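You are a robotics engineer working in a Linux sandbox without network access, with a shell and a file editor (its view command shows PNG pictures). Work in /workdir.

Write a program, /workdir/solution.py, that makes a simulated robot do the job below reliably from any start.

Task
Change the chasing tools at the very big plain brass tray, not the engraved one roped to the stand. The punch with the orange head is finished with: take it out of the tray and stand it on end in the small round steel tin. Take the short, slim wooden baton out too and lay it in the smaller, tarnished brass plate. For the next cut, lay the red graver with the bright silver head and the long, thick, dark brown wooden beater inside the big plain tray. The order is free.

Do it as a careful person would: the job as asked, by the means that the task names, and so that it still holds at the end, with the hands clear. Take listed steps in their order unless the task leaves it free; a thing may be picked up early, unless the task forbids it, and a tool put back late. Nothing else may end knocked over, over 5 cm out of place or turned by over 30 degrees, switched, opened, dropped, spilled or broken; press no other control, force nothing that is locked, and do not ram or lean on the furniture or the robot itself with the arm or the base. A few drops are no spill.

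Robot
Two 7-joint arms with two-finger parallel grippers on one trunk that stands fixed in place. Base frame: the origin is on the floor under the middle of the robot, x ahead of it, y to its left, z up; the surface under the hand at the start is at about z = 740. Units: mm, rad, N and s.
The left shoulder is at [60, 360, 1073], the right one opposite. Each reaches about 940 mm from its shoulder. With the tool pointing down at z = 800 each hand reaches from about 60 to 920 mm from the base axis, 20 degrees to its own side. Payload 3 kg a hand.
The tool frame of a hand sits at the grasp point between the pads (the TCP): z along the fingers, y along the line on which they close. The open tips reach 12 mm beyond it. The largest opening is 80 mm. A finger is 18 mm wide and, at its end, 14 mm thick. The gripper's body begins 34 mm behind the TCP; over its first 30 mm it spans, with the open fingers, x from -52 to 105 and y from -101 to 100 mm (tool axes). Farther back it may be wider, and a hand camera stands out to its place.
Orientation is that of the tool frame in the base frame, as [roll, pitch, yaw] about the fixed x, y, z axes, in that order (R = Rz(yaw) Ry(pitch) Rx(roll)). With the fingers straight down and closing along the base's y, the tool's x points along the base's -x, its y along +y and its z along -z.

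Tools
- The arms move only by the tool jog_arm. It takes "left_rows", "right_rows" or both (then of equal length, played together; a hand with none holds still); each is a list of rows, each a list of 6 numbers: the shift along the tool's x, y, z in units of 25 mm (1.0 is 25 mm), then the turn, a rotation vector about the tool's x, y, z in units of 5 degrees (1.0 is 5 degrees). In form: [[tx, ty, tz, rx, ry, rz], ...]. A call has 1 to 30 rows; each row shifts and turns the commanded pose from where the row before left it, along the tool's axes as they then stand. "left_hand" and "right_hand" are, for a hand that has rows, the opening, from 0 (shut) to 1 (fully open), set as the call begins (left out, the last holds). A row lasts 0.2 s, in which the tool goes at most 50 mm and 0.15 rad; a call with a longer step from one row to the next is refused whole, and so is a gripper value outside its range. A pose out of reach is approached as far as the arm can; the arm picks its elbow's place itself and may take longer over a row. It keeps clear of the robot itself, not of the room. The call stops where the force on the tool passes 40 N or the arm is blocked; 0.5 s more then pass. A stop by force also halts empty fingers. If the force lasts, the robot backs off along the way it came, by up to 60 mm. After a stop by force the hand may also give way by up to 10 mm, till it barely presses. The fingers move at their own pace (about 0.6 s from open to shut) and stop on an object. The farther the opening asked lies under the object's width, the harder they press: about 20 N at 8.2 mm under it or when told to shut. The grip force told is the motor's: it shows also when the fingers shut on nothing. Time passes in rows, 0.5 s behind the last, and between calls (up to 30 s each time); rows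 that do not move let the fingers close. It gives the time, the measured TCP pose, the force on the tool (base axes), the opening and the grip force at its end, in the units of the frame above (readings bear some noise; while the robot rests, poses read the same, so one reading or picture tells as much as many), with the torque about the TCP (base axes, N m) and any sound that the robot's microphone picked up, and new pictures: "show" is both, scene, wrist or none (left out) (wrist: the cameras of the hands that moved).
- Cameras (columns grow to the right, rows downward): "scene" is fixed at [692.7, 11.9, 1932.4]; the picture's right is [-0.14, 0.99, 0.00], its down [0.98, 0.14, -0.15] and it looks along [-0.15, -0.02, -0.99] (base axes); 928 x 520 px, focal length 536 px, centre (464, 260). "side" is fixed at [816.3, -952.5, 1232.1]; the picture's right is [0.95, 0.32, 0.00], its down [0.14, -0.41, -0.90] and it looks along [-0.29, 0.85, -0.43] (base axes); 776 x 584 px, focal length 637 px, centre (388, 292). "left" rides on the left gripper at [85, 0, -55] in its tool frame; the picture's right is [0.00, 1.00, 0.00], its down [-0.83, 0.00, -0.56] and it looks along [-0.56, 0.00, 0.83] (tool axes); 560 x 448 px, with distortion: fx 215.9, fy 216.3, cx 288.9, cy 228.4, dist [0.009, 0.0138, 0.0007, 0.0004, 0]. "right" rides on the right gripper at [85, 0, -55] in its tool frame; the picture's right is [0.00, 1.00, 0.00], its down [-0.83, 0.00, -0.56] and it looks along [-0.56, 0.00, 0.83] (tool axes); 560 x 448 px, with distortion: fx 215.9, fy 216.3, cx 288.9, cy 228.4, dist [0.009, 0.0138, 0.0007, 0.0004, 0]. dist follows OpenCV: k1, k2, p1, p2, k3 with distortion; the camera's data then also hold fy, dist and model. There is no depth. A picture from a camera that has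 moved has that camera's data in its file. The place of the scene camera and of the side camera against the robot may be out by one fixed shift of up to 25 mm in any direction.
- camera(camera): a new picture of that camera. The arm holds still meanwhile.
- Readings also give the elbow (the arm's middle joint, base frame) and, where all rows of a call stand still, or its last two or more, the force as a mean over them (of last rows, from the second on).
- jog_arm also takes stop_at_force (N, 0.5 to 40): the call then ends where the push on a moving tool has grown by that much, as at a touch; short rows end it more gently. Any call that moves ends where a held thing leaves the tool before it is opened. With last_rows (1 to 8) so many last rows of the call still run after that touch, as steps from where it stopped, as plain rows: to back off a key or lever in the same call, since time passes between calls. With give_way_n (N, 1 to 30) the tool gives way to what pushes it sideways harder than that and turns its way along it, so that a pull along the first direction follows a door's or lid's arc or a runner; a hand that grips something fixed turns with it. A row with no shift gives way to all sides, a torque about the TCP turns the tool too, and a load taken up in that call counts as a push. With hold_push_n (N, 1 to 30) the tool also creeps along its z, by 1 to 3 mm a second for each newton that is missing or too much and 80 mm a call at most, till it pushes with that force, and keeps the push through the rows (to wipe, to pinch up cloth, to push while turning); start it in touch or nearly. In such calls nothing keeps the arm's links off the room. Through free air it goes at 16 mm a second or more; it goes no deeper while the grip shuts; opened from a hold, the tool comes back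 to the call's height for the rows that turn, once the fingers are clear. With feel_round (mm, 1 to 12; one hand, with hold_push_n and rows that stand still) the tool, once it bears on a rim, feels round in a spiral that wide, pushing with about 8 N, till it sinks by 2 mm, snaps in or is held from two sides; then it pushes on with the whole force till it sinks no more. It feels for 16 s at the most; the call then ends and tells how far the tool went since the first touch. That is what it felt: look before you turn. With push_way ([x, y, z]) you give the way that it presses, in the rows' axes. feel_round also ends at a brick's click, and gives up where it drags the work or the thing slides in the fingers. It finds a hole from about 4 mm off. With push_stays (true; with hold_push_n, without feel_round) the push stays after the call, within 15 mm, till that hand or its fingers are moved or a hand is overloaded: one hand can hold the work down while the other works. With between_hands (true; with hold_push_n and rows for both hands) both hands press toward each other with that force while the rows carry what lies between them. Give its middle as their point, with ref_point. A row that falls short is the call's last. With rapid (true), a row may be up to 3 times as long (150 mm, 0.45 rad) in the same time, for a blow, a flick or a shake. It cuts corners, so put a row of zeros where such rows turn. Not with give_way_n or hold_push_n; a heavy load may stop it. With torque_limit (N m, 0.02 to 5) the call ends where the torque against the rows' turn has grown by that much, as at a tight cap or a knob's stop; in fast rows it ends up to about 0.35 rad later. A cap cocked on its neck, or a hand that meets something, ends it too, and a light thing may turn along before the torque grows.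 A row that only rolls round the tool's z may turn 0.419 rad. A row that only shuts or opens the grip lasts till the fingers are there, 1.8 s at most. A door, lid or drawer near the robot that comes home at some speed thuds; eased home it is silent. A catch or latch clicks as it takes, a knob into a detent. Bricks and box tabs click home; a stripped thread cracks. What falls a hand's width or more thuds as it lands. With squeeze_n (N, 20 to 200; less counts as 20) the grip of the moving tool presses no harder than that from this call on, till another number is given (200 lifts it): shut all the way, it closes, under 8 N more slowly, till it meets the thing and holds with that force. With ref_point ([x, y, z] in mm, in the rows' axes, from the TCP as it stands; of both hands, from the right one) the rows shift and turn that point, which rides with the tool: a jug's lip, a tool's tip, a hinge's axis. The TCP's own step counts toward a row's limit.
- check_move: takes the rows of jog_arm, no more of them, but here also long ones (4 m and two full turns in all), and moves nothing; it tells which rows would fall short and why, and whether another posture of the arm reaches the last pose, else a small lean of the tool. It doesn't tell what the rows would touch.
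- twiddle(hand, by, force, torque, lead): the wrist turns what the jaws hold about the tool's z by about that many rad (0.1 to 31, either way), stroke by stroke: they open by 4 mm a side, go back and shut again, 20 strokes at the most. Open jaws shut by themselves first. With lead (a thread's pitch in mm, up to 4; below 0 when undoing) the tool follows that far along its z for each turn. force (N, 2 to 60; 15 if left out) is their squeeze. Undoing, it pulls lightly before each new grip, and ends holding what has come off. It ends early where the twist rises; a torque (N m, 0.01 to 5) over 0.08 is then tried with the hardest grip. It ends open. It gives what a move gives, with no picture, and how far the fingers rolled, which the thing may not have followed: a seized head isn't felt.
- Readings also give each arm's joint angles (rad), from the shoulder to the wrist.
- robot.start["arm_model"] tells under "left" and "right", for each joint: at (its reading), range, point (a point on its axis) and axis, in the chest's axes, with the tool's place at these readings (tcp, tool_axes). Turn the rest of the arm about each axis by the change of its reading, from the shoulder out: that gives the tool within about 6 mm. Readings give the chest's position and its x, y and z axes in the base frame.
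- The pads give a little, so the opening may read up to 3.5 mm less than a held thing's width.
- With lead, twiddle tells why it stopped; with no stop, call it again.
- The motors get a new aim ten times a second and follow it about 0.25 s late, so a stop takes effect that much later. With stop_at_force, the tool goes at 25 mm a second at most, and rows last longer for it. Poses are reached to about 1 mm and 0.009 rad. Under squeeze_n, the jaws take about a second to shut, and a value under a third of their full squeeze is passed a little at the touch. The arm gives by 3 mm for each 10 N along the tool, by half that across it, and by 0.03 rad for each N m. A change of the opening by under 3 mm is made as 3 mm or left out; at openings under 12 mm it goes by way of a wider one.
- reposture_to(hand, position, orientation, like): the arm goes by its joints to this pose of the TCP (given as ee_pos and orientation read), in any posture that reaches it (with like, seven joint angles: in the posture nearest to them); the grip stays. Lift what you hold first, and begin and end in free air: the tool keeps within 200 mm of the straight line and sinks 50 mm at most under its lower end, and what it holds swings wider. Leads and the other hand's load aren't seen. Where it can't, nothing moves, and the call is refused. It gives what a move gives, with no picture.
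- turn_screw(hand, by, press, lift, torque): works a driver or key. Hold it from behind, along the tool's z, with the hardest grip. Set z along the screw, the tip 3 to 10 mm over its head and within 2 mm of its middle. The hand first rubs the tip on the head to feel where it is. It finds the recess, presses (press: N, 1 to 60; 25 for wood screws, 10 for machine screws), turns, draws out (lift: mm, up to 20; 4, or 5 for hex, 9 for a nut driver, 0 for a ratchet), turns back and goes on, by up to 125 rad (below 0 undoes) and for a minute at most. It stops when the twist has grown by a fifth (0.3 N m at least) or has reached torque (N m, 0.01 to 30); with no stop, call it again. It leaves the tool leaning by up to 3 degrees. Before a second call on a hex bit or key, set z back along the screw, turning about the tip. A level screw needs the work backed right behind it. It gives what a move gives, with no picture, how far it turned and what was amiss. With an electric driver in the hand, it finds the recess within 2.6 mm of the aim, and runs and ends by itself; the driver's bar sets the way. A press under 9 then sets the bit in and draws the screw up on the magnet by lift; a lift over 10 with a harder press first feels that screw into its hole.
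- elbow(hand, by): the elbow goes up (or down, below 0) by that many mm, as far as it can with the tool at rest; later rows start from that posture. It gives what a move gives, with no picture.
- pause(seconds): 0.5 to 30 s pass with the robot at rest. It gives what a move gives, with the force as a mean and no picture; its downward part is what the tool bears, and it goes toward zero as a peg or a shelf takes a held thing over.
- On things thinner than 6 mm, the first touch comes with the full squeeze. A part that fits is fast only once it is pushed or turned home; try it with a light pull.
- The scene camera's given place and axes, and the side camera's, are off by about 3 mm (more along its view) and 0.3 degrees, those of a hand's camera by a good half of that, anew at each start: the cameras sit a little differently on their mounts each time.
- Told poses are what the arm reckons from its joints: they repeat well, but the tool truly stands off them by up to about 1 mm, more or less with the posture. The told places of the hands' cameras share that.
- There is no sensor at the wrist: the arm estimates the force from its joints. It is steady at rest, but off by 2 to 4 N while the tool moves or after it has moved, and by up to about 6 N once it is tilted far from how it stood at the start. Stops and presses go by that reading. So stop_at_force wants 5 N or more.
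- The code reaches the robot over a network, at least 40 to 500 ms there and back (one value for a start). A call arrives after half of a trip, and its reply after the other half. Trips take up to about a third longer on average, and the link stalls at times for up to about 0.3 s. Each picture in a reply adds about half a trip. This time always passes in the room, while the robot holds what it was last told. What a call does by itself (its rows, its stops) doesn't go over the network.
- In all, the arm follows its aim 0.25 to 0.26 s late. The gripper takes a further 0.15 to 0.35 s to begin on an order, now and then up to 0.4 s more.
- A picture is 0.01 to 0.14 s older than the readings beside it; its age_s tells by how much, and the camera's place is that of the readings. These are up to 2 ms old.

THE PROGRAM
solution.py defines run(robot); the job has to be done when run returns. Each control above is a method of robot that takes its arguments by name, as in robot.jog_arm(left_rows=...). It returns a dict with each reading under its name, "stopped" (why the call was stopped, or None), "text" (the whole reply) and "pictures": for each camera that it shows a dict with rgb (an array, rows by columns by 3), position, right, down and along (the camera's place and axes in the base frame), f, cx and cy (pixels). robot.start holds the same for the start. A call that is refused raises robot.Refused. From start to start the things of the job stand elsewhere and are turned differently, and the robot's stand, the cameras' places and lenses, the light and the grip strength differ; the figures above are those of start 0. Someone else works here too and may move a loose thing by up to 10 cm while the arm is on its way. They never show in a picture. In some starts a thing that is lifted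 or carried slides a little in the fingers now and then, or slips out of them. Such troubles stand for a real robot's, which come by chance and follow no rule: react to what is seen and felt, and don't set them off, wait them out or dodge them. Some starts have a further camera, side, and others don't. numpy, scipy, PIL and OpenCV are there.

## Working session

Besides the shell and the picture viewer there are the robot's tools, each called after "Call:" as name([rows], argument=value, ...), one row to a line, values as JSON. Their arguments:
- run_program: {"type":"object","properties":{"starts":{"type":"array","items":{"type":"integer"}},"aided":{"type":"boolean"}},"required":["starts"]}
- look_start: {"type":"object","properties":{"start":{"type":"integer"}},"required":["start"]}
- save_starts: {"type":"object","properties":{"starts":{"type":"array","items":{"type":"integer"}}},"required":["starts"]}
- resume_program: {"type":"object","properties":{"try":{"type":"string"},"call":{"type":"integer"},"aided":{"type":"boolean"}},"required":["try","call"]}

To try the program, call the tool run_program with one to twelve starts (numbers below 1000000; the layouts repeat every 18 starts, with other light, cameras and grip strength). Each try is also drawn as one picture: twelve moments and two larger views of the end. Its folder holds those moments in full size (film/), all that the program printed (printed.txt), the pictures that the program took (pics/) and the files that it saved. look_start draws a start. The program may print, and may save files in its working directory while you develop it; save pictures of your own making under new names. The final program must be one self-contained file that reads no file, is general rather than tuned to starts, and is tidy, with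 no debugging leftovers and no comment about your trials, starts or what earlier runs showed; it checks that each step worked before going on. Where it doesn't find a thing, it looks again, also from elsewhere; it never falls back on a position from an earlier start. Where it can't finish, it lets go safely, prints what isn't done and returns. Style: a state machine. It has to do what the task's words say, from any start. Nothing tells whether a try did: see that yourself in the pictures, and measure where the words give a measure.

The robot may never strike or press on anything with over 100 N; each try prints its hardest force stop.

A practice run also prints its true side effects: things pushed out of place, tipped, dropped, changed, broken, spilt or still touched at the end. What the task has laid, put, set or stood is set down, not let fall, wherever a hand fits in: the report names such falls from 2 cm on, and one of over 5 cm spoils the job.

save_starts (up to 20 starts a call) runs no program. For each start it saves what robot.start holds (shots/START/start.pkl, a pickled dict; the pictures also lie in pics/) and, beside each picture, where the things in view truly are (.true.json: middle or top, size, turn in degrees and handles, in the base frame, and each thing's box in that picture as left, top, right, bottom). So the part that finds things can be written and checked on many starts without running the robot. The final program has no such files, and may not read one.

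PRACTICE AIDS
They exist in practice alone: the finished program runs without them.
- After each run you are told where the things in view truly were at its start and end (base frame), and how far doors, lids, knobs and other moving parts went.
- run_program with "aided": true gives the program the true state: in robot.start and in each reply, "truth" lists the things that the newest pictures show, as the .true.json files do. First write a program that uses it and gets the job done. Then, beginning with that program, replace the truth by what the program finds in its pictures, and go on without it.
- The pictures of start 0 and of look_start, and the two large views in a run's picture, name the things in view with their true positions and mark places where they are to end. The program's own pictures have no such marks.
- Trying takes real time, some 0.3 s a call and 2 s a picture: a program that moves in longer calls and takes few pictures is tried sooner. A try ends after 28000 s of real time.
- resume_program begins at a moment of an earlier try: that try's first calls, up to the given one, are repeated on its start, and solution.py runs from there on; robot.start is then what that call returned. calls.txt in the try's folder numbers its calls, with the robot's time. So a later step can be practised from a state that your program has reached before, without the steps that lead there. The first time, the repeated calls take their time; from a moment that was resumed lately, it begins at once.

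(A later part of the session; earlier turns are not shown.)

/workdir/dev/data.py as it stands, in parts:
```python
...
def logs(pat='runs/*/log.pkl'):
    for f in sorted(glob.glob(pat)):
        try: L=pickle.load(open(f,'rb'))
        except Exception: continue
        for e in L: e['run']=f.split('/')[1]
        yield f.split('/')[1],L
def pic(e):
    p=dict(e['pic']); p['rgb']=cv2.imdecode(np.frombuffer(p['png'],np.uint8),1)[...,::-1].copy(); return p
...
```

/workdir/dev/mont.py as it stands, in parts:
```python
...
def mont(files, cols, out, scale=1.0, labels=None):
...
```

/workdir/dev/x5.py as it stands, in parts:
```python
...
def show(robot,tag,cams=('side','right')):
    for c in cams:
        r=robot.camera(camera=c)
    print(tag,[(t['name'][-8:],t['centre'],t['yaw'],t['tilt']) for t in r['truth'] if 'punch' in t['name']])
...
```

```bash
cd /workdir && cat src/d_plan.py src/e_job.py
```

```text
# ------------------------------------------------------------------ planning

SAFE_GAPS = (10.0, 4.0)     # room kept round the hand: a roomy plan is tried first
PUNCH_LEAN = 10.0           # the punch is stood leaning toward the wall it will rest on
PUNCH_FOOT = 4.0            # and its point goes this far off the tin's middle


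@dataclass
class Grasp:
    """A way to hold a lying rod.

    along is the place on the rod, flip is 180 where the hand's camera is on
    the working end's side, and skew is the turn that the closing jaws give the rod.
    """
    hand: str
    along: float
    flip: float
    pitch: float
    roll: float
    skew: float
    cost: float

    def opening(self, rod):
        skew = np.radians(abs(self.skew))
        across = (rod.width(self.along) + 2 * FINGER_HALF_WIDTH * np.sin(skew)) / np.cos(skew)
        return float(min(Arm.FULL_OPENING, across + (34 if rod is BEATER else 24)))

    def pose(self, rod, spot, taking):
        """The hand's pose when it takes the rod from the spot, or lays it there."""
        pose = Pose(spot.along(self.along), spot.yaw + self.flip + taking * self.skew, self.pitch, taking * self.roll)
        lowest = tip_depth(replace(pose, roll=self.roll), self.opening(rod)) + 1
        return pose.moved(max(lowest, rod.height(self.along) - GRIP_DEPTH[rod]) * UP)


GRIP_DEPTH = {PUNCH: 8, GRAVER: 8, BATON: 2, BEATER: 8}     # of the TCP under the rod's top


def grasps(rod, final):
    """The grasps worth trying, best first; final ones suit the way to the rod's home."""
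    if rod is BEATER:
        # Held on the handle's side of its balance, the handle comes to rest against the hand.
        ways = [(along, flip, pitch, 0, 0, (10 - along) / 20 + (flip == 0))
                for along in range(10, -91 if final else -141, -10) for flip, pitch in ((180, -31), (0, 18))]
    elif rod is PUNCH and final:
        ways = [(-37, 180, pitch, 0, skew, (35 + pitch) / 4 + abs(skew) / 10)
                for pitch in (-35, -30, -25) for skew in (0, -15, 15, -30, 30)]
    elif rod is BATON:
        ways = [(along, flip, pitch, roll, skew, abs(along - 8) / 10 + abs(pitch) / 12 + abs(roll) / 12 + abs(skew) / 8)
                for along, flip, pitch, roll, skew in itertools.product(
                    (8, -10, 26), (0, 180), (0, -12, 12, -24), (0, -6, 6), (0, -15, 15))]
    else:
        ways = [(along, flip, pitch, 0, skew, abs(along + 12) / 15 + abs(pitch) / 20 + abs(skew) / 15)
                for along, flip, pitch, skew in itertools.product(
                    (-12, -24, -35, 2, 16), (0, 180), (0, -15, -30, 15), (0, -15, 15, -30, 30, -45, 45))]
    return sorted((Grasp(hand, *way) for way in ways for hand in HANDS), key=lambda grasp: grasp.cost)


@dataclass
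class Hold:
    """A rod in a hand: its middle and its direction, in the tool's axes."""
    rod: Rod
    grasp: Grasp
    middle: np.ndarray
    direction: np.ndarray

    @classmethod
    def of(cls, rod, grasp, spot):
        pose = grasp.pose(rod, spot, False)
        ends = spot.along(np.array([-0.5, 0.5]) * rod.length) + np.outer(rod.heights, UP) / 2
        ends = (ends - pose.at) @ pose.axes
        return cls(rod, grasp, ends.mean(0), unit(ends[1] - ends[0]))

    def point(self, along):
        return self.middle + np.multiply.outer(along, self.direction)

    def bulk(self):
        """Points round the rod, with room for its sag."""
        along = np.linspace(-0.53, 0.53, 40) * self.rod.length
        radii = self.rod.width(along)[:, None] / 2 + 4
        return np.vstack([self.point(along) + radii * way for way in np.vstack([np.eye(3), -np.eye(3)])])


@dataclass
class Plan:
    grasp: Grasp
    take: Pose
    put: Pose
    stage: Spot = None      # where the rod is laid on the way, if it cannot go straight home


class Planner:
    """Chooses a hand, a grasp and a place that are within reach and clear of the other things."""

    def __init__(self, arms, bench):
        self.arms, self.bench = arms, bench

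    def fits(self, hand, pose, opening, rod, gap, fingers_ignore=()):
        """Whether the arm reaches the pose and the hand has room there."""
        model = self.arms[hand].model
        if model.stretch(pose) > model.STRETCH:
            return False
        body = pose.to_base(HAND_BODY)
        return (body[:, 2].min() > TABLE + TRAY.floor + gap and self.bench.clearance(body, (rod,)) > gap
                and self.bench.clearance(pose.to_base(finger_points(opening)), (rod, *fingers_ignore)) > gap / 2
                and model.posture(pose) is not None)

    def is_free(self, rod, spot, gap, ignore=(TRAY, PLATE)):
        """Whether the rod can lie there without touching the other things."""
        points = spot.along(np.linspace(-0.5, 0.5, 30) * rod.length)
        return self.bench.clearance(points, (rod, *ignore)) > max(rod.widths) / 2 + gap

    def home_spots(self, rod, near_yaw):
        """Free places for a rod that is laid in its vessel, the least turned first."""
        middle = self.bench[rod.home].at
        places = [middle] if rod is not GRAVER else [middle + 100 * heading(way) for way in range(0, 360, 30)]
        turns = sorted(range(-180, 181, 10 if rod is not GRAVER else 30), key=abs)
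        spots = (self.bench.rest(place, near_yaw + turn) for turn in turns for place in places)
        return (spot for spot in spots if self.is_free(rod, spot, 25))

    def stand_pose(self, hold, yaw):
        """The hand's pose with the punch's point just over the tin's floor."""
        tin = self.bench[TIN]
        pitch = np.degrees(np.arctan2(hold.direction[0], hold.direction[2])) - PUNCH_LEAN
        pose = Pose(tin.at + (TIN.floor + 2) * UP + PUNCH_FOOT * heading(yaw), yaw, pitch)
        return pose.moved(-pose.axes @ hold.point(PUNCH.length / 2))

    def put_home(self, hold, near_yaw, gap):
        """A pose that sets the held rod down in its vessel, or None; the hand comes with that yaw."""
        rod, grasp = hold.rod, hold.grasp
        arm = self.arms[grasp.hand]
        if rod is PUNCH:
            sideways = arm.model.azimuth(self.bench[TIN].at) - 80 * arm.side
            yaws = sorted(near_yaw + np.arange(-200, 201, 10), key=lambda yaw: abs(wrap(yaw - sideways)))
            poses = (self.stand_pose(hold, yaw) for yaw in yaws)
            return next((pose for pose in poses if self.fits(arm.hand, pose, 18, rod, gap, (TIN,))), None)
        poses = (grasp.pose(rod, spot, False) for spot in self.home_spots(rod, near_yaw - grasp.flip))
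        return next((pose for pose in poses if self.fits(arm.hand, pose, grasp.opening(rod), rod, gap)), None)

    def put(self, hold, near_yaw):
        return next(filter(None, (self.put_home(hold, near_yaw, gap) for gap in SAFE_GAPS)), None)

    def takes(self, rod, spot, final, gap, prefer=None):
        """The grasps that fit at the spot, best first, each with its pose."""
        def cost(grasp):
            model = self.arms[grasp.hand].model
            twist = abs(wrap(spot.yaw + grasp.flip - model.azimuth(spot.at)))
            strain = np.maximum(np.abs(apart([spot.at, self.bench[rod.home].at], model.shoulder) - 520) - 130, 0)
            kept = prefer is not None and (grasp.hand, grasp.flip) == (prefer.hand, prefer.flip)
            return grasp.cost + twist / 300 + np.sum((strain / 170) ** 2) - 1.5 * kept
        for grasp in sorted(grasps(rod, final), key=cost):
            if not grasp.skew or self.is_free(rod, spot.turned(grasp.skew, grasp.along), gap, ()):
                pose = self.arms[grasp.hand].model.unwound(grasp.pose(rod, spot, True))
                if self.fits(grasp.hand, pose, grasp.opening(rod), rod, gap):
                    yield grasp, pose

    def direct(self, rod, spot, gap, prefer=None):
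        tried = set()
        for grasp, take in self.takes(rod, spot, True, gap, prefer):
            kind = (grasp.hand, grasp.along, grasp.flip, grasp.pitch)
            if kind not in tried:
                tried.add(kind)
                put = self.put_home(Hold.of(rod, grasp, spot), take.yaw, gap)
                if put:
                    return Plan(grasp, take, put)
        return None

    def stages(self, rod):
        """Places where a rod may be laid on its way, to be taken again in a better grasp."""
        spot = self.bench[rod]
        if rod is BEATER and self.bench.vessel_at(spot.at) is None:
            nearer = [self.bench.rest(spot.at + pull * heading(spot.yaw + 180 + turn), spot.yaw)
                      for pull in (60, 100, 140) for turn in (0, -30, 30, -60, 60, 180)]
            return [stage for stage in nearer
                    if self.bench.clearance(stage.along(np.linspace(-0.5, 0.5, 30) * rod.length), (rod,)) > 35]
        middle = self.bench[TRAY].at
        toward = self.arms["right"].model.azimuth(middle)
        room = TRAY.floor_radius - rod.length / 2
        return [self.bench.rest(middle - share * room * heading(toward), toward + turn)
                for share in (0.4, 0) for turn in (-90, 90, -45, 135, 0, 180)]

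    def staged(self, rod, gap, prefer):
        for stage in self.stages(rod):
            if self.is_free(rod, stage, gap) and self.direct(rod, stage, gap):
                for grasp, take in itertools.islice(self.takes(rod, self.bench[rod], False, gap, prefer), 40):
                    put = self.arms[grasp.hand].model.unwound(grasp.pose(rod, stage, False))
                    if abs(put.yaw - take.yaw) <= 180 and self.fits(grasp.hand, put, grasp.opening(rod), rod, gap):
                        return Plan(grasp, take, put, stage)
        return None

    def plan(self, rod, prefer=None):
        straight = (self.direct(rod, self.bench[rod], gap, prefer) for gap in SAFE_GAPS)
        by_stage = (self.staged(rod, gap, prefer) for gap in SAFE_GAPS)
        return next(filter(None, itertools.chain(straight, by_stage)), None)


# ------------------------------------------------------------------- the job

class State(enum.Enum):
    SURVEY = enum.auto()
    CHOOSE = enum.auto()
    APPROACH = enum.auto()
    GRASP = enum.auto()
    CARRY = enum.auto()
    SET_DOWN = enum.auto()
    CONFIRM = enum.auto()
    RECOVER = enum.auto()
    FINISH = enum.auto()
    END = enum.auto()


LOAD_HEIGHT = 865.0         # of the underside of what is carried
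MAX_TRIES = 7               # for each rod
MAX_RECOVERIES = 14
# Where the hands' cameras look over the bench from: hand, x, y, yaw, pitch.
SURVEYS = (
    (("left", 440, 380, 0, -15), ("left", 560, 140, 0, -5), ("right", 440, -340, 0, -15), ("right", 600, -80, 0, -5)),
    (("left", 580, 420, -30, -15), ("left", 420, 60, 20, -20), ("right", 560, -400, 30, -15), ("right", 440, -60, -20, -20)),
)


class Job:
    def __init__(self, robot):
        self.robot = robot
        self.arms = {hand: Arm(robot, hand) for hand in HANDS}
        self.bench = Bench()
        self.planner = Planner(self.arms, self.bench)
        self.set_down = set()           # the rods that the hand itself has put at home
        self.tries = dict.fromkeys(RODS, 0)
        self.recoveries = 0
        self.rod = self.plan = self.hold = None

    def run(self):
        handlers = {State.SURVEY: self.survey, State.CHOOSE: self.choose, State.APPROACH: self.approach,
                    State.GRASP: self.grasp, State.CARRY: self.carry, State.SET_DOWN: self.put_down,
                    State.CONFIRM: self.confirm, State.RECOVER: self.recover, State.FINISH: self.finish}
        state = State.SURVEY
        while state is not State.END:
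            trace(self, state)
            try:
                state = handlers[state]()
            except (Stopped, self.robot.Refused) as trouble:
                print(f"{state.name}: {trouble}")
                self.recoveries += 1
                state = State.RECOVER if self.recoveries <= MAX_RECOVERIES else State.END
        for rod in self.undone():
            print(f"Not done: the {rod.name} is not in the {rod.home.name}.")

    # ---- helpers

    @property
    def arm(self):
        return self.arms[self.plan.grasp.hand]

    def undone(self):
        return [rod for rod in RODS if rod not in self.set_down or not self.bench.is_home(rod)]

    def park(self, arm):
        pose = Pose(np.array([230.0, 650.0 * arm.side, 1100.0]), 55.0 * arm.side)
        arm.travel(pose)

    def make_way(self, hand):
        self.park(self.arms["left" if hand == "right" else "right"])

    def look(self, arm):
        return take_view(self, arm)

    def update(self, things, views, near=True):
        """Note where the views show these things; returns whether all were found."""
        found = 0
        for thing in things:
            spot = locate(thing, views, self.bench, self.bench.get(thing) if near else None)
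            if spot:
                self.bench[thing] = spot
                found += 1
        return found == len(things)

    def is_holding(self):
        width = self.hold.rod.width(self.hold.grasp.along)
        return 0.45 * width < self.arm.opening < 1.25 * width + 4

    def let_go(self):
        """Open the fingers and draw the hand back."""
        arm, hold = self.arm, self.hold
        arm.grip(max(arm.opening, hold.rod.width(hold.grasp.along)) + (5 if hold.rod is PUNCH else 16))
        self.hold = None
        back = unit(UP - arm.aim.axes[:, 2]) if hold.rod is PUNCH else UP
        arm.move(arm.aim.moved(50 * back), step=15)

    def sink(self, goal, above, below):
        """Go down past the goal until the hand or its load touches; returns the height left."""
        arm = self.arm
        if not arm.feel(goal.moved(above * UP), 5.0):
            arm.feel(goal.moved(-below * UP), 1.0)
        return arm.pose.at[2] - goal.at[2]

    # ---- states

    def survey(self):
        """Look over the whole bench, and again from elsewhere if something is missing."""
        for first, stations in enumerate(SURVEYS):
            views = []
            for hand, x, y, yaw, pitch in stations:
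                self.make_way(hand)
                self.arms[hand].travel(Pose(np.array([x, y, 1100.0]), yaw, pitch))
                views.append(self.look(self.arms[hand]))
            if not first:
                self.bench.clear()
            if self.update(VESSELS + RODS, views, near=False):
                break
        return State.CHOOSE if any(self.tries[rod] < MAX_TRIES for rod in self.undone()) and self.next_plan() else State.FINISH

    def next_plan(self):
        for rod in self.undone():
            if self.tries[rod] < MAX_TRIES and rod in self.bench and rod.home in self.bench:
                self.rod, self.plan = rod, self.planner.plan(rod)
                if self.plan:
                    return True
        return False

    def choose(self):
        if not self.next_plan():
            return State.SURVEY
        self.tries[self.rod] += 1
        return State.APPROACH

    def approach(self):
        """Come down over the rod, looking at it on the way and following it."""
        rod, views = self.rod, []
        for height, aside in ((190, 60), (80, 0), (80, 0), (80, 0)):
            before, arm = self.plan, self.arm
            self.make_way(arm.hand)
            across = heading(self.bench[rod].yaw + 90)
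            across *= np.sign(across @ (arm.model.shoulder - before.take.at))
            hover = before.take.moved(height * UP + aside * across)
            if views and apart(arm.aim.at, hover.at) < 90 and abs(arm.aim.yaw - hover.yaw) < 50:
                arm.move(hover)
            else:
                arm.travel(hover)
            views = [*views[-1:], self.look(arm)]
            self.update([vessel for vessel in VESSELS if vessel in self.bench], views)
            if not self.update([rod], views):
                print(f"The {rod.name} is not where it was.")
                return State.SURVEY
            self.plan = self.planner.plan(rod, before.grasp)
            if not self.plan:
                return State.SURVEY
            if not aside and self.arm is arm and not self.plan.take.differs(before.take, 20, 0.3):
                return State.GRASP
        return State.CHOOSE

    def grasp(self):
        rod, arm, grasp, take = self.rod, self.arm, self.plan.grasp, self.plan.take
        arm.move(take.moved((rod.heights[1] + 30) * UP), step=20, opening=grasp.opening(rod))
        slim = max(rod.heights) < 20
        left = self.sink(take, 4 if slim else 0, 5 if slim else 0)
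        if left > 5:
            raise Stopped(f"the fingers met something over the {rod.name}")
        if slim:
            arm.move(arm.pose.moved(1.0 * UP))
        arm.grip(0)
        self.hold = Hold.of(rod, grasp, self.bench[rod])
        self.set_down.discard(rod)
        if not self.is_holding():
            self.let_go()
            raise Stopped(f"the fingers missed the {rod.name}")
        arm.move(arm.aim.moved(25 * UP), step=8)
        return State.CARRY

    def over(self, pose):
        """The pose raised so that the held rod passes over everything."""
        ends = pose.to_base(self.hold.point(np.array([-0.5, 0.5]) * self.rod.length))
        lowest = min(ends[:, 2].min() - max(self.rod.heights) / 2, pose.to_base(HAND_BODY)[:, 2].min())
        return pose.moved((LOAD_HEIGHT - lowest) * UP)

    def carry(self):
        """Take the rod over its place and look at the place once more."""
        rod, arm = self.rod, self.arm
        arm.move(self.over(arm.aim), step=20)
        if rod is BEATER and self.bench.vessel_at(arm.aim.at) is None and not self.plan.stage:
            # A long load is drawn toward the robot before it swings, clear of what stands at the back.
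            back = heading(arm.aim.yaw)
            back *= np.sign(back @ (arm.model.shoulder - arm.aim.at))
            arm.move(arm.aim.moved(170 * back), step=25)
        for _ in range(4):
            before = self.plan.put
            arm.move(self.over(before), step=25)
            if not self.is_holding():
                raise Stopped(f"the {rod.name} has slipped out")
            views = [self.look(arm)]
            if self.plan.stage:
                return State.SET_DOWN
            if not self.update([rod.home], views):
                raise Stopped(f"the {rod.home.name} is not where it was")
            self.plan.put = self.planner.put(self.hold, before.yaw)
            if self.plan.put is None:
                raise Stopped(f"no way to set the {rod.name} down")
            if not self.plan.put.differs(before, 25, 0.3):
                return State.SET_DOWN
        raise Stopped(f"the {rod.home.name} keeps moving")

    def put_down(self):
        rod, arm, put = self.rod, self.arm, self.plan.put
        arm.move(self.over(put), step=20)
        if rod is not PUNCH or self.plan.stage:
            arm.move(put.moved(45 * UP), step=20)
        left = self.sink(put, 12, 12)
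        trace(self, f"touch {left:.1f}")
        if not self.is_holding():
            raise Stopped(f"the {rod.name} has slipped out")
        if left > 20:
            raise Stopped(f"the {rod.name} met something over its place")
        pose, hold = arm.pose, self.hold
        self.let_go()
        if rod is PUNCH and not self.plan.stage:
            self.bench[rod] = Spot(self.bench[TIN].at, on_end=True)
        else:
            self.bench[rod] = self.bench.rest(pose.to_base(hold.middle), pose.yaw - hold.grasp.flip)
        if not self.plan.stage:
            self.set_down.add(rod)
        return State.CONFIRM

    def confirm(self):
        """See that the rod has stayed where it was put."""
        arm, rod = self.arm, self.rod
        pose = arm.aim.at_height(Arm.CLEAR_HEIGHT)
        if self.bench[rod].on_end:
            arm.move(pose)
            pose = replace(pose, pitch=-10)
        arm.move(pose, opening=Arm.FULL_OPENING)
        seen = self.update([rod], [self.look(arm)])
        return State.CHOOSE if seen and (self.plan.stage or self.bench.is_home(rod)) else State.SURVEY

    def recover(self):
        for arm in self.arms.values():
            arm.aim = arm.pose
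        if self.hold and self.is_holding():
            return State.CARRY
        if self.hold:
            self.bench.pop(self.rod, None)
            self.hold = None
        return State.SURVEY

    def finish(self):
        for arm in self.arms.values():
            self.park(arm)
        return State.END


def run(robot):
    Job(robot).run()
```

```bash
cd /workdir && cat dev/c_truth.py dev/build.sh dev/data.py dev/vis.py dev/plantest.py dev/mont.py dev/rect.py; ls runs runs/012_start7 v | head -80
```

```text
# ---- truth stand-in (development only)
import pickle
np.set_printoptions(precision=1, suppress=True, linewidth=170)
NAMES={'orange-headed punch':PUNCH,'punch tin':TIN,'short wooden baton':BATON,'tarnished brass plate':PLATE,'red graver':GRAVER,'big blank tray':TRAY,'dark wooden beater':BEATER}
TR=open('trace.txt','w',buffering=1)
LOG=[]; LAST={}; CUR=[None]
def trace(job,state):
    CUR[0]=getattr(state,'name',CUR[0])
    t=max(a.reading['clock'] for a in job.arms.values())
    extra=''
    if job.plan: extra=f"{job.rod.name} {job.plan.grasp.hand} at {job.arm.pose.at} y{job.arm.pose.yaw:.0f} p{job.arm.pose.pitch:.0f} w{job.arm.opening} q{np.array(job.arm.reading[job.arm.hand+'_joint angles'])}"
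    if state is State.GRASP: extra+=f" {job.plan.grasp} stage {job.plan.stage is not None}"
    print(f"[{t:6.1f}] {getattr(state,'name',state)} {extra}",file=TR)
def take_view(job,arm):
    r=job.robot.camera(camera=arm.hand); p=dict(r['pictures'][arm.hand]); truth=r.get('truth') or []
    q=dict(p); q['png']=cv2.imencode('.png',q.pop('rgb')[...,::-1])[1].tobytes()
    pose=arm.pose
    LOG.append(dict(pic=q,truth=truth,state=CUR[0],hand=arm.hand,pose=(pose.at,pose.yaw,pose.pitch,pose.roll),opening=arm.opening,rod=job.rod and job.rod.name,
        hold=job.hold and (job.hold.rod.name,job.hold.middle,job.hold.direction),clock=arm.reading['clock'],
        bench={k.name:(v.at.copy(),v.yaw,v.on_end) for k,v in job.bench.items()}))
    pickle.dump(LOG,open('log.pkl','wb'))
    for t in truth:
        if 'size' not in t or t['name']=='black footed tray': continue
        key=(tuple(t['centre']),t['yaw'],t['tilt'])
        if t['name'] in LAST and (np.abs(np.array(LAST[t['name']][0])-key[0]).max()>1.5): print('      moved',t['name'],LAST[t['name']],'->',key,file=TR)
        LAST[t['name']]=key
    return truth
def locate(thing,views,bench,near):
    for truth in views[::-1]:
        for t in truth:
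            if NAMES.get(t['name']) is thing:
                c=t['centre']
                if isinstance(thing,Vessel): return Spot(np.array([c[0],c[1],740.]),0,np.array([0.033,0]) if thing is TRAY else np.zeros(2))
                if thing is PUNCH and t['tilt']<60: return Spot(bench[TIN].at,on_end=True)
                s=bench.rest(c,t['yaw']+(90 if thing in (PUNCH,GRAVER) else 0))
                if thing is BEATER and bench.vessel_at(c) is None: s.at[2]=c[2]-21
                return s
#!/bin/bash
cd /workdir
case $1 in
truth) cat src/a_things.py src/b_arm.py dev/c_truth.py src/d_plan.py src/e_job.py > solution.py;;
esac
python3 -m py_compile solution.py && wc -l solution.py
import pickle,cv2,glob,numpy as np,sys
sys.path.insert(0,'dev')
def logs(pat='runs/*/log.pkl'):
    for f in sorted(glob.glob(pat)):
        try: L=pickle.load(open(f,'rb'))
        except Exception: continue
        for e in L: e['run']=f.split('/')[1]
        yield f.split('/')[1],L
def pic(e):
    p=dict(e['pic']); p['rgb']=cv2.imdecode(np.frombuffer(p['png'],np.uint8),1)[...,::-1].copy(); return p
def T(e,name):
    for t in e['truth']:
        if t['name']==name: return t
from data import *
import time
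exec(''.join(open(f'src/{n}.py').read() for n in ('a_things','b_arm','c_vision','d_plan')))
np.set_printoptions(precision=2, suppress=True, linewidth=200)
cv2.setNumThreads(1)
NAMES={'orange-headed punch':PUNCH,'punch tin':TIN,'short wooden baton':BATON,'tarnished brass plate':PLATE,'red graver':GRAVER,'big blank tray':TRAY,'dark wooden beater':BEATER}
TN={v:k for k,v in NAMES.items()}; BYNAME={t.name:t for t in VESSELS+RODS}
CAST={}
def view(e):
    k=(e['run'],e['hand'])
    if k not in CAST: CAST[k]=colour_cast({'rgb':cv2.imread(f"runs/{e['run']}/pics/000_{e['hand']}.png")[...,::-1]})
    h=e['hold'] and Hold(BYNAME[e['hold'][0]],None,*e['hold'][1:])
    return View(pic(e),CAST[k],Pose(*e['pose']),e['opening'],h)
def truth_bench(es):
    b=Bench()
    for e in es:
        for t in e['truth']:
            th=NAMES.get(t['name'])
            if th in VESSELS: b[th]=Spot(np.array([*t['centre'][:2],740.]),0,np.array([0.033,0]) if th is TRAY else np.zeros(2))
    return b
def err(th,spot,t):
    d=spot.at[:2]-t['centre'][:2]
    if th in VESSELS: return np.r_[d,0]
    y=t['yaw']+(90 if th in (PUNCH,GRAVER) else 0)
    return np.array([d@heading(y)[:2],d@heading(y+90)[:2],wrap(spot.yaw-y)])
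def groups(L):
    """(views' entries, things to find, near?) as the job would ask"""
    i=0
    while i<len(L):
        e=L[i]
        if e['state']=='SURVEY':
            yield i,L[i:i+4],[t for t in VESSELS+RODS],False; i+=4; continue
        rod=BYNAME[e['rod']]
        yield i,[e],([rod.home] if e['state']=='CARRY' else [rod]),True
        i+=1
def draw(v,e,items):
    im=pic(e)['rgb'][...,::-1].copy(); im[v.clear==0]//=2
    im=cv2.resize(im,None,fx=2,fy=2,interpolation=cv2.INTER_CUBIC)
    for th,s,c in items:
        P=placed(PATTERNS[th].outline,np.array([[*s.at,s.yaw,*s.slope]]))[0]
        for u in v.project(P): cv2.circle(im,tuple(int(x) for x in np.clip(u*2+1,-99,9999)),1,c,-1)
    return im
def evalrun(a):
    run,L,only=a; out=[]
    for i,es,things,near in groups(L):
        things=[t for t in things if not only or t.name.split()[-1] in only]
        if not things: continue
        vs=[view(e) for e in es]; b=truth_bench(L[:i+len(es)])
        for th in things:
            t=next((T(e,TN[th]) for e in es[::-1] if T(e,TN[th])),None)
            if t is None: continue
            if th is PUNCH and t['tilt']<60:
                out.append((th.name+' up',es[0]['state'],run,i,np.zeros(3),float(stands_in_tin(vs,b[TIN])),1,0,0,0,np.zeros(2))); continue
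            t0=time.time(); n=None
            if near: n=b[th] if th in VESSELS else Spot(np.array([*t['centre'][:2],740.])+[20,-30,0])
            S=sightings(th,vs,b,n); sc,sh,sp=S[0]
            other=[s[0] for s in S if s[1]>0.4 and apart(s[2].at,t['centre'])>25]
            flip=[s[0] for s in S if apart(s[2].at,t['centre'])<25 and abs(wrap(s[2].yaw-sp.yaw))>90]
            out.append((th.name,es[0]['state'],run,i,err(th,sp,t),sc,sh,max(other,default=0),max(flip,default=0),time.time()-t0,np.r_[sp.slope*100] if th is TRAY else np.array([sp.at[2]-740,stands_in_tin(vs,b[TIN]) if th is PUNCH else 0])))
    return out
if __name__=='__main__':
    from multiprocessing import Pool
    pat=sys.argv[1]; only=sys.argv[2:]
    with Pool(2) as p: R=sum(p.map(evalrun,[(r,L,only) for r,L in logs(f'runs/{pat}/log.pkl')],1),[])
    pickle.dump(R,open('v/R.pkl','wb'))
    for key in sorted({r[:2] for r in R}):
        rs=[r for r in R if r[:2]==key]; E=np.array([r[4] for r in rs]); ok=(np.abs(E[:,:2]).max(1)<12)&(np.abs(E[:,2])<15)
        g=[r for r,o in zip(rs,ok) if o] or rs; A=np.array([r[5:10] for r in g],float); Eg=np.array([r[4] for r in g]); X=np.array([r[10] for r in g])
        print(f"{key[0][-10:]:10s} {key[1][:5]} n{len(rs):3d} bad{(~ok).sum():2d} err {Eg.mean(0).round(1)} sd {Eg.std(0).round(1)} max {np.abs(Eg).max(0).round(1)} sc {A[:,0].min():.2f}/{np.median(A[:,0]):.2f} sh {A[:,1].min():.2f} oth {A[:,2].max():.2f} flipgap {(A[:,0]-A[:,3]).min():.2f} t {A[:,4].mean():.1f} x {X.mean(0).round(1)}{X.std(0).round(1)}")
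        for r in [r for r,o in zip(rs,ok) if not o][:3]: print('       ',r[2],r[3],r[4].round(0),'sc %.2f sh %.2f'%r[5:7])
import sys, pickle, json, time
exec(''.join(open(f'src/{n}.py').read() for n in ('a_things','b_arm','d_plan')))
np.set_printoptions(precision=1, suppress=True)
NAMES={'orange-headed punch':PUNCH,'punch tin':TIN,'short wooden baton':BATON,'tarnished brass plate':PLATE,'red graver':GRAVER,'big blank tray':TRAY,'dark wooden beater':BEATER}
class R: pass
def setup(s):
    r=R(); r.start=pickle.load(open(f'shots/{s}/start.pkl','rb'))
    T={NAMES[t['name']]:t for t in json.load(open(f'shots/{s}/pics/000_scene.true.json'))['things'] if t['name'] in NAMES}
    b=Bench()
    for v in VESSELS: b[v]=Spot(np.array([*T[v]['centre'][:2],740.]),0,np.array([0.033,0]) if v is TRAY else np.zeros(2))
    for rod in RODS: b[rod]=b.rest(T[rod]['centre'],T[rod]['yaw']+(90 if rod in (PUNCH,GRAVER) else 0))
    b[BEATER].at[2]=745
    return {h:Arm(r,h) for h in HANDS},b
if __name__=='__main__':
  for s in range(18):
    arms,b=setup(s); P=Planner(arms,b); print('==',s)
    for rod in RODS:
        for k in range(2):
            t=time.time(); p=P.plan(rod)
            if p is None: print('  ',rod.name,'NONE',round(time.time()-t,1)); break
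            g=p.grasp
            print('   %-8s %-5s s%4d flip%4d p%4d r%3d sk%4d take y%5.0f | put %s y%5.0f p%3.0f  %s  %.1fs'%(rod.name.split()[-1],g.hand,g.along,g.flip,g.pitch,g.roll,g.skew,p.take.yaw,p.put.at,p.put.yaw,p.put.pitch,'STAGE' if p.stage else '',time.time()-t))
            if p.stage: b[rod]=p.stage; continue
            if rod is PUNCH: b[rod]=Spot(b[TIN].at+4*UP,on_end=True)
            else:
                yaw=p.put.yaw-g.flip; b[rod]=b.rest(p.put.at-g.along*heading(yaw),yaw)
            break
import sys, cv2, numpy as np
def mont(files, cols, out, scale=1.0, labels=None):
    ims=[cv2.imread(f) if isinstance(f,str) else f for f in files]
    h=max(i.shape[0] for i in ims); w=max(i.shape[1] for i in ims)
    rows=(len(ims)+cols-1)//cols
    M=np.zeros((rows*h,cols*w,3),np.uint8)
    for k,i in enumerate(ims):
        i=i.copy()
        if labels: cv2.putText(i,str(labels[k]),(5,22),cv2.FONT_HERSHEY_SIMPLEX,0.7,(0,255,255),2)
        M[k//cols*h:k//cols*h+i.shape[0],k%cols*w:k%cols*w+i.shape[1]]=i
    if scale!=1: M=cv2.resize(M,None,fx=scale,fy=scale,interpolation=cv2.INTER_AREA if scale<1 else cv2.INTER_CUBIC)
    cv2.imwrite(out,M)
if __name__=='__main__':
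    mont(sys.argv[4:],int(sys.argv[2]),sys.argv[1],float(sys.argv[3]),labels=[f[-28:] for f in sys.argv[4:]])
import json, cv2, numpy as np
def load(png):
    c=json.load(open(png[:-4]+'.json')); c={k:(np.array(v) if isinstance(v,list) else v) for k,v in c.items()}
    c['rgb']=cv2.imread(png)[...,::-1].copy(); return c
def project(c,P):
    X=(P-c['position'])@np.array([c['right'],c['down'],c['along']]).T
    x,y=X[...,0]/X[...,2],X[...,1]/X[...,2]
    if 'dist' in c:
        k1,k2,p1,p2,k3=c['dist']; r2=x*x+y*y; g=1+r2*(k1+r2*(k2+r2*k3))
        x,y=x*g+2*p1*x*y+p2*(r2+2*x*x),y*g+p1*(r2+2*y*y)+2*p2*x*y
    return c['f']*x+c['cx'],c.get('fy',c['f'])*y+c['cy']
def strip(c,cen,yaw,L,W,res,grid=10):
    u=np.array([np.cos(np.radians(yaw)),np.sin(np.radians(yaw)),0]); v=np.array([u[1],-u[0],0])
    a,b=np.meshgrid(np.arange(-L,L,res),np.arange(-W,W,res))
    U,V=project(c,np.array(cen)+a[...,None]*u+b[...,None]*v)
    o=cv2.remap(c['rgb'][...,::-1].copy(),U.astype('f4'),V.astype('f4'),cv2.INTER_CUBIC)
    if grid:
        for t in np.arange(-(L//grid)*grid,L,grid):
            x=int((t+L)/res); cv2.line(o,(x,0),(x,8),(0,255,0),1); cv2.putText(o,'%d'%t,(x-8,20),0,0.35,(0,255,0))
            for s in np.arange(-(W//grid)*grid,W,grid): cv2.circle(o,(x,int((s+W)/res)),1,(0,255,0),-1)
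    return o
runs:
002_start0
003_start1
004_start6
005_start6
006_start0
007_start0
008_start1
008_start2
008_start3
008_start4
008_start5
008_start6
009_start4
010_start2
011_start2
012_start10
012_start14
012_start20
012_start22
012_start27
012_start7

runs/012_start7:
calls.txt
film
film.png
log.pkl
pics
printed.txt
solution.py
trace.txt

v:
R.pkl
a.png
b.png
c.png
m.png
```

View /workdir/start0/pics/000_scene.png

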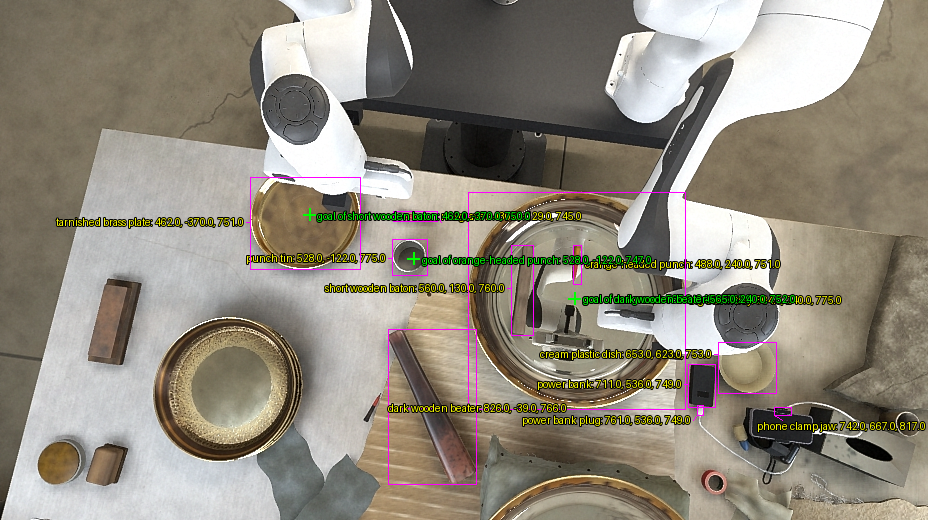

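View /workdir/start0/pics/000_side.png

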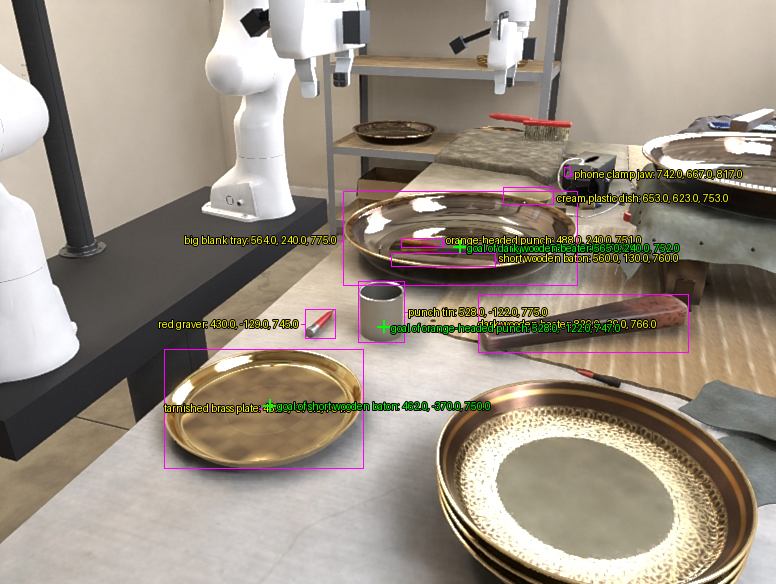

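```bash
cd /workdir && cat runs/012_start7/trace.txt | cut -c1-170 | head -60; cat > dev/show.py <<'EOF'
from vis import *
from mont import mont
# show.py run idx... : draws truth-started fits
run=sys.argv[1]; L=next(logs(f'runs/{run}/log.pkl'))[1]
idx=[int(a) for a in sys.argv[2:]] or range(len(L))
ims=[pic(L[i])['rgb'][...,::-1] for i in idx]
mont(ims,4 if len(ims)>9 else 3 if len(ims)>4 else 2,'v/m.png',0.7 if len(ims)>9 else 1.0,[f"{i} {L[i]['state'][:5]} {(L[i]['rod'] or '')[-6:]}" for i in idx])
EOF
python3 dev/show.py 012_start7
```

```text
[   0.0] SURVEY 
[  15.7] CHOOSE short baton left at [ 229.7  650.7 1100.1] y55 p-0 w80.1 q[-1.1 -0.7  0.   2.6  0.   1.2 -0.1]
[  15.7] APPROACH short baton left at [ 229.7  650.7 1100.1] y55 p-0 w80.1 q[-1.1 -0.7  0.   2.6  0.   1.2 -0.1]
[  26.1] GRASP short baton left at [567.8 230.2 847.8] y-0 p-0 w80.1 q[0.1 0.3 0.1 2.3 0.2 0.5 0.1] Grasp(hand='left', along=8, flip=0, pitch=0, roll=-6, skew=0, cost=0.5
[  36.3] CARRY short baton left at [568.1 229.8 792.4] y0 p-0 w26.5 q[0.1 0.5 0.1 2.3 0.2 0.4 0.1]
      moved short wooden baton ((560.0, 230.0, 760.0), 0.0, 2) -> ((488.0, -267.0, 880.0), 0.0, 5)
[  43.9] SET_DOWN short baton left at [ 497.  -266.4  888.4] y0 p-0 w26.5 q[ 0.9  0.9  0.1  1.2 -0.1  1.1  1. ]
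[  53.2] touch 1.1 short baton left at [ 497.6 -267.6  766.3] y0 p-0 w26.0 q[ 0.9  1.1  0.1  1.1 -0.1  0.9  1. ]
[  57.2] CONFIRM short baton left at [ 497.4 -266.7  816.5] y0 p-0 w42.1 q[ 0.9  1.   0.1  1.1 -0.1  1.   1. ]
      moved short wooden baton ((488.0, -267.0, 880.0), 0.0, 5) -> ((488.0, -267.0, 758.0), 0.0, 0)
[  58.7] CHOOSE short baton left at [ 496.6 -266.9  939.6] y0 p-0 w80.1 q[ 0.9  0.8  0.1  1.1 -0.1  1.2  1. ]
[  58.7] APPROACH orange-headed punch right at [ 229.6 -650.1 1099.9] y-55 p-0 w80.1 q[-1.2 -0.7  0.1  2.6  0.1  1.2 -0.2]
[  72.4] GRASP orange-headed punch right at [451.4 340.  842.5] y180 p-35 w80.1 q[ 1.1  1.   0.1  1.2 -0.8  0.9 -1.5] Grasp(hand='right', along=-37, flip=180, pitch=-35, 
[  83.9] CARRY orange-headed punch right at [451.  339.9 785.3] y180 p-35 w12.7 q[ 1.1  1.1  0.1  1.1 -0.9  0.8 -1.4]
      moved orange-headed punch ((488.0, 340.0, 751.0), -90.0, 89) -> ((512.0, 49.0, 914.0), -150.0, 9)
[  89.9] SET_DOWN orange-headed punch right at [513.3  45.9 951.7] y120 p45 w12.7 q[-0.   0.4  0.6  2.   0.7  0.9 -2. ]
[ 101.1] touch -2.4 orange-headed punch right at [513.8  46.1 824.1] y120 p45 w12.7 q[ 0.   0.7  0.6  2.   0.7  0.7 -2.2]
[ 105.1] CONFIRM orange-headed punch right at [523.6  29.2 870.4] y120 p45 w18.7 q[-0.   0.6  0.6  2.   0.7  0.8 -2.1]
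      moved orange-headed punch ((512.0, 49.0, 914.0), -150.0, 9) -> ((512.0, 54.0, 785.0), -150.0, 17)
[ 108.9] CHOOSE orange-headed punch right at [524.   29.  939.6] y120 p-10 w80.1 q[ 0.5  0.4  0.3  1.9 -0.3  0.9 -1.1]
[ 108.9] APPROACH dark beater left at [ 229.7  649.8 1100.1] y55 p-0 w80.1 q[-1.1 -0.7  0.   2.6  0.   1.2 -0.1]
[ 121.2] GRASP dark beater left at [834.2  66.6 849.7] y-145 p-31 w80.1 q[ 0.4  1.1  0.   1.  -0.7  0.9 -1.7] Grasp(hand='left', along=10, flip=180, pitch=-31, roll=0, sk
[ 132.0] CARRY dark beater left at [833.8  67.3 795. ] y-145 p-31 w48.1 q[ 0.4  1.2  0.   0.9 -0.7  0.8 -1.7]
      moved dark wooden beater ((826.0, 61.0, 766.0), 35.0, 0) -> ((565.0, 341.0, 895.0), 35.0, 0)
[ 142.0] SET_DOWN dark beater left at [572.4 345.6 898.2] y-145 p-31 w48.1 q[ 0.3  0.1 -0.3  2.5 -1.3  0.3 -1.3]
[ 150.8] touch -0.4 dark beater left at [573.1 345.6 774.8] y-145 p-31 w48.1 q[ 0.3  0.5 -0.3  2.3 -1.8  0.2 -0.6]
[ 154.8] CONFIRM dark beater left at [572.8 345.6 824.8] y-145 p-31 w64.2 q[ 0.3  0.4 -0.4  2.4 -1.6  0.2 -0.9]
      moved dark wooden beater ((565.0, 341.0, 895.0), 35.0, 0) -> ((566.0, 341.0, 770.0), 35.0, 2)
[ 156.3] CHOOSE dark beater left at [572.5 346.1 939.4] y-145 p-31 w80.1 q[ 0.3  0.  -0.3  2.5 -1.1  0.3 -1.5]
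[ 156.3] APPROACH red graver left at [572.5 346.1 939.4] y-145 p-31 w80.1 q[ 0.3  0.  -0.3  2.5 -1.1  0.3 -1.5]
[ 164.0] GRASP red graver left at [430.4 -41.4 833.1] y-90 p-0 w80.1 q[ 0.7  0.4  0.1  2.2 -0.1  0.5 -0.7] Grasp(hand='left', along=-12, flip=180, pitch=0, roll=0, skew=0
[ 175.4] CARRY red graver left at [430.2 -41.3 778.6] y-90 p-0 w12.2 q[ 0.7  0.5  0.1  2.2 -0.2  0.4 -0.6]
      moved red graver ((430.0, -29.0, 745.0), 0.0, 87) -> ((612.0, 254.0, 874.0), 1.0, 87)
[ 181.2] SET_DOWN red graver left at [612.6 241.9 881.9] y-90 p-0 w12.2 q[ 0.2  0.3  0.   2.2 -0.   0.6 -1.3]
[ 190.4] touch -0.2 red graver left at [612.7 241.8 763.9] y-90 p-0 w12.2 q[ 0.2  0.6  0.   2.1 -0.   0.4 -1.3]
[ 194.4] CONFIRM red graver left at [612.5 241.8 813.5] y-90 p-0 w29.1 q[ 0.2  0.5  0.   2.2 -0.   0.5 -1.3]
      moved red graver ((612.0, 254.0, 874.0), 1.0, 87) -> ((607.0, 254.0, 756.0), 1.0, 87)
[ 195.9] CHOOSE red graver left at [612.9 241.6 940.2] y-90 p-0 w79.6 q[ 0.2  0.2  0.   2.1 -0.   0.8 -1.3]
[ 195.9] SURVEY red graver left at [612.9 241.6 940.2] y-90 p-0 w79.6 q[ 0.2  0.2  0.   2.1 -0.   0.8 -1.3]
[ 212.1] FINISH red graver left at [ 230.4  650.7 1100.4] y55 p-0 w79.6 q[-1.1 -0.7  0.   2.6  0.   1.2 -0.1]
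```

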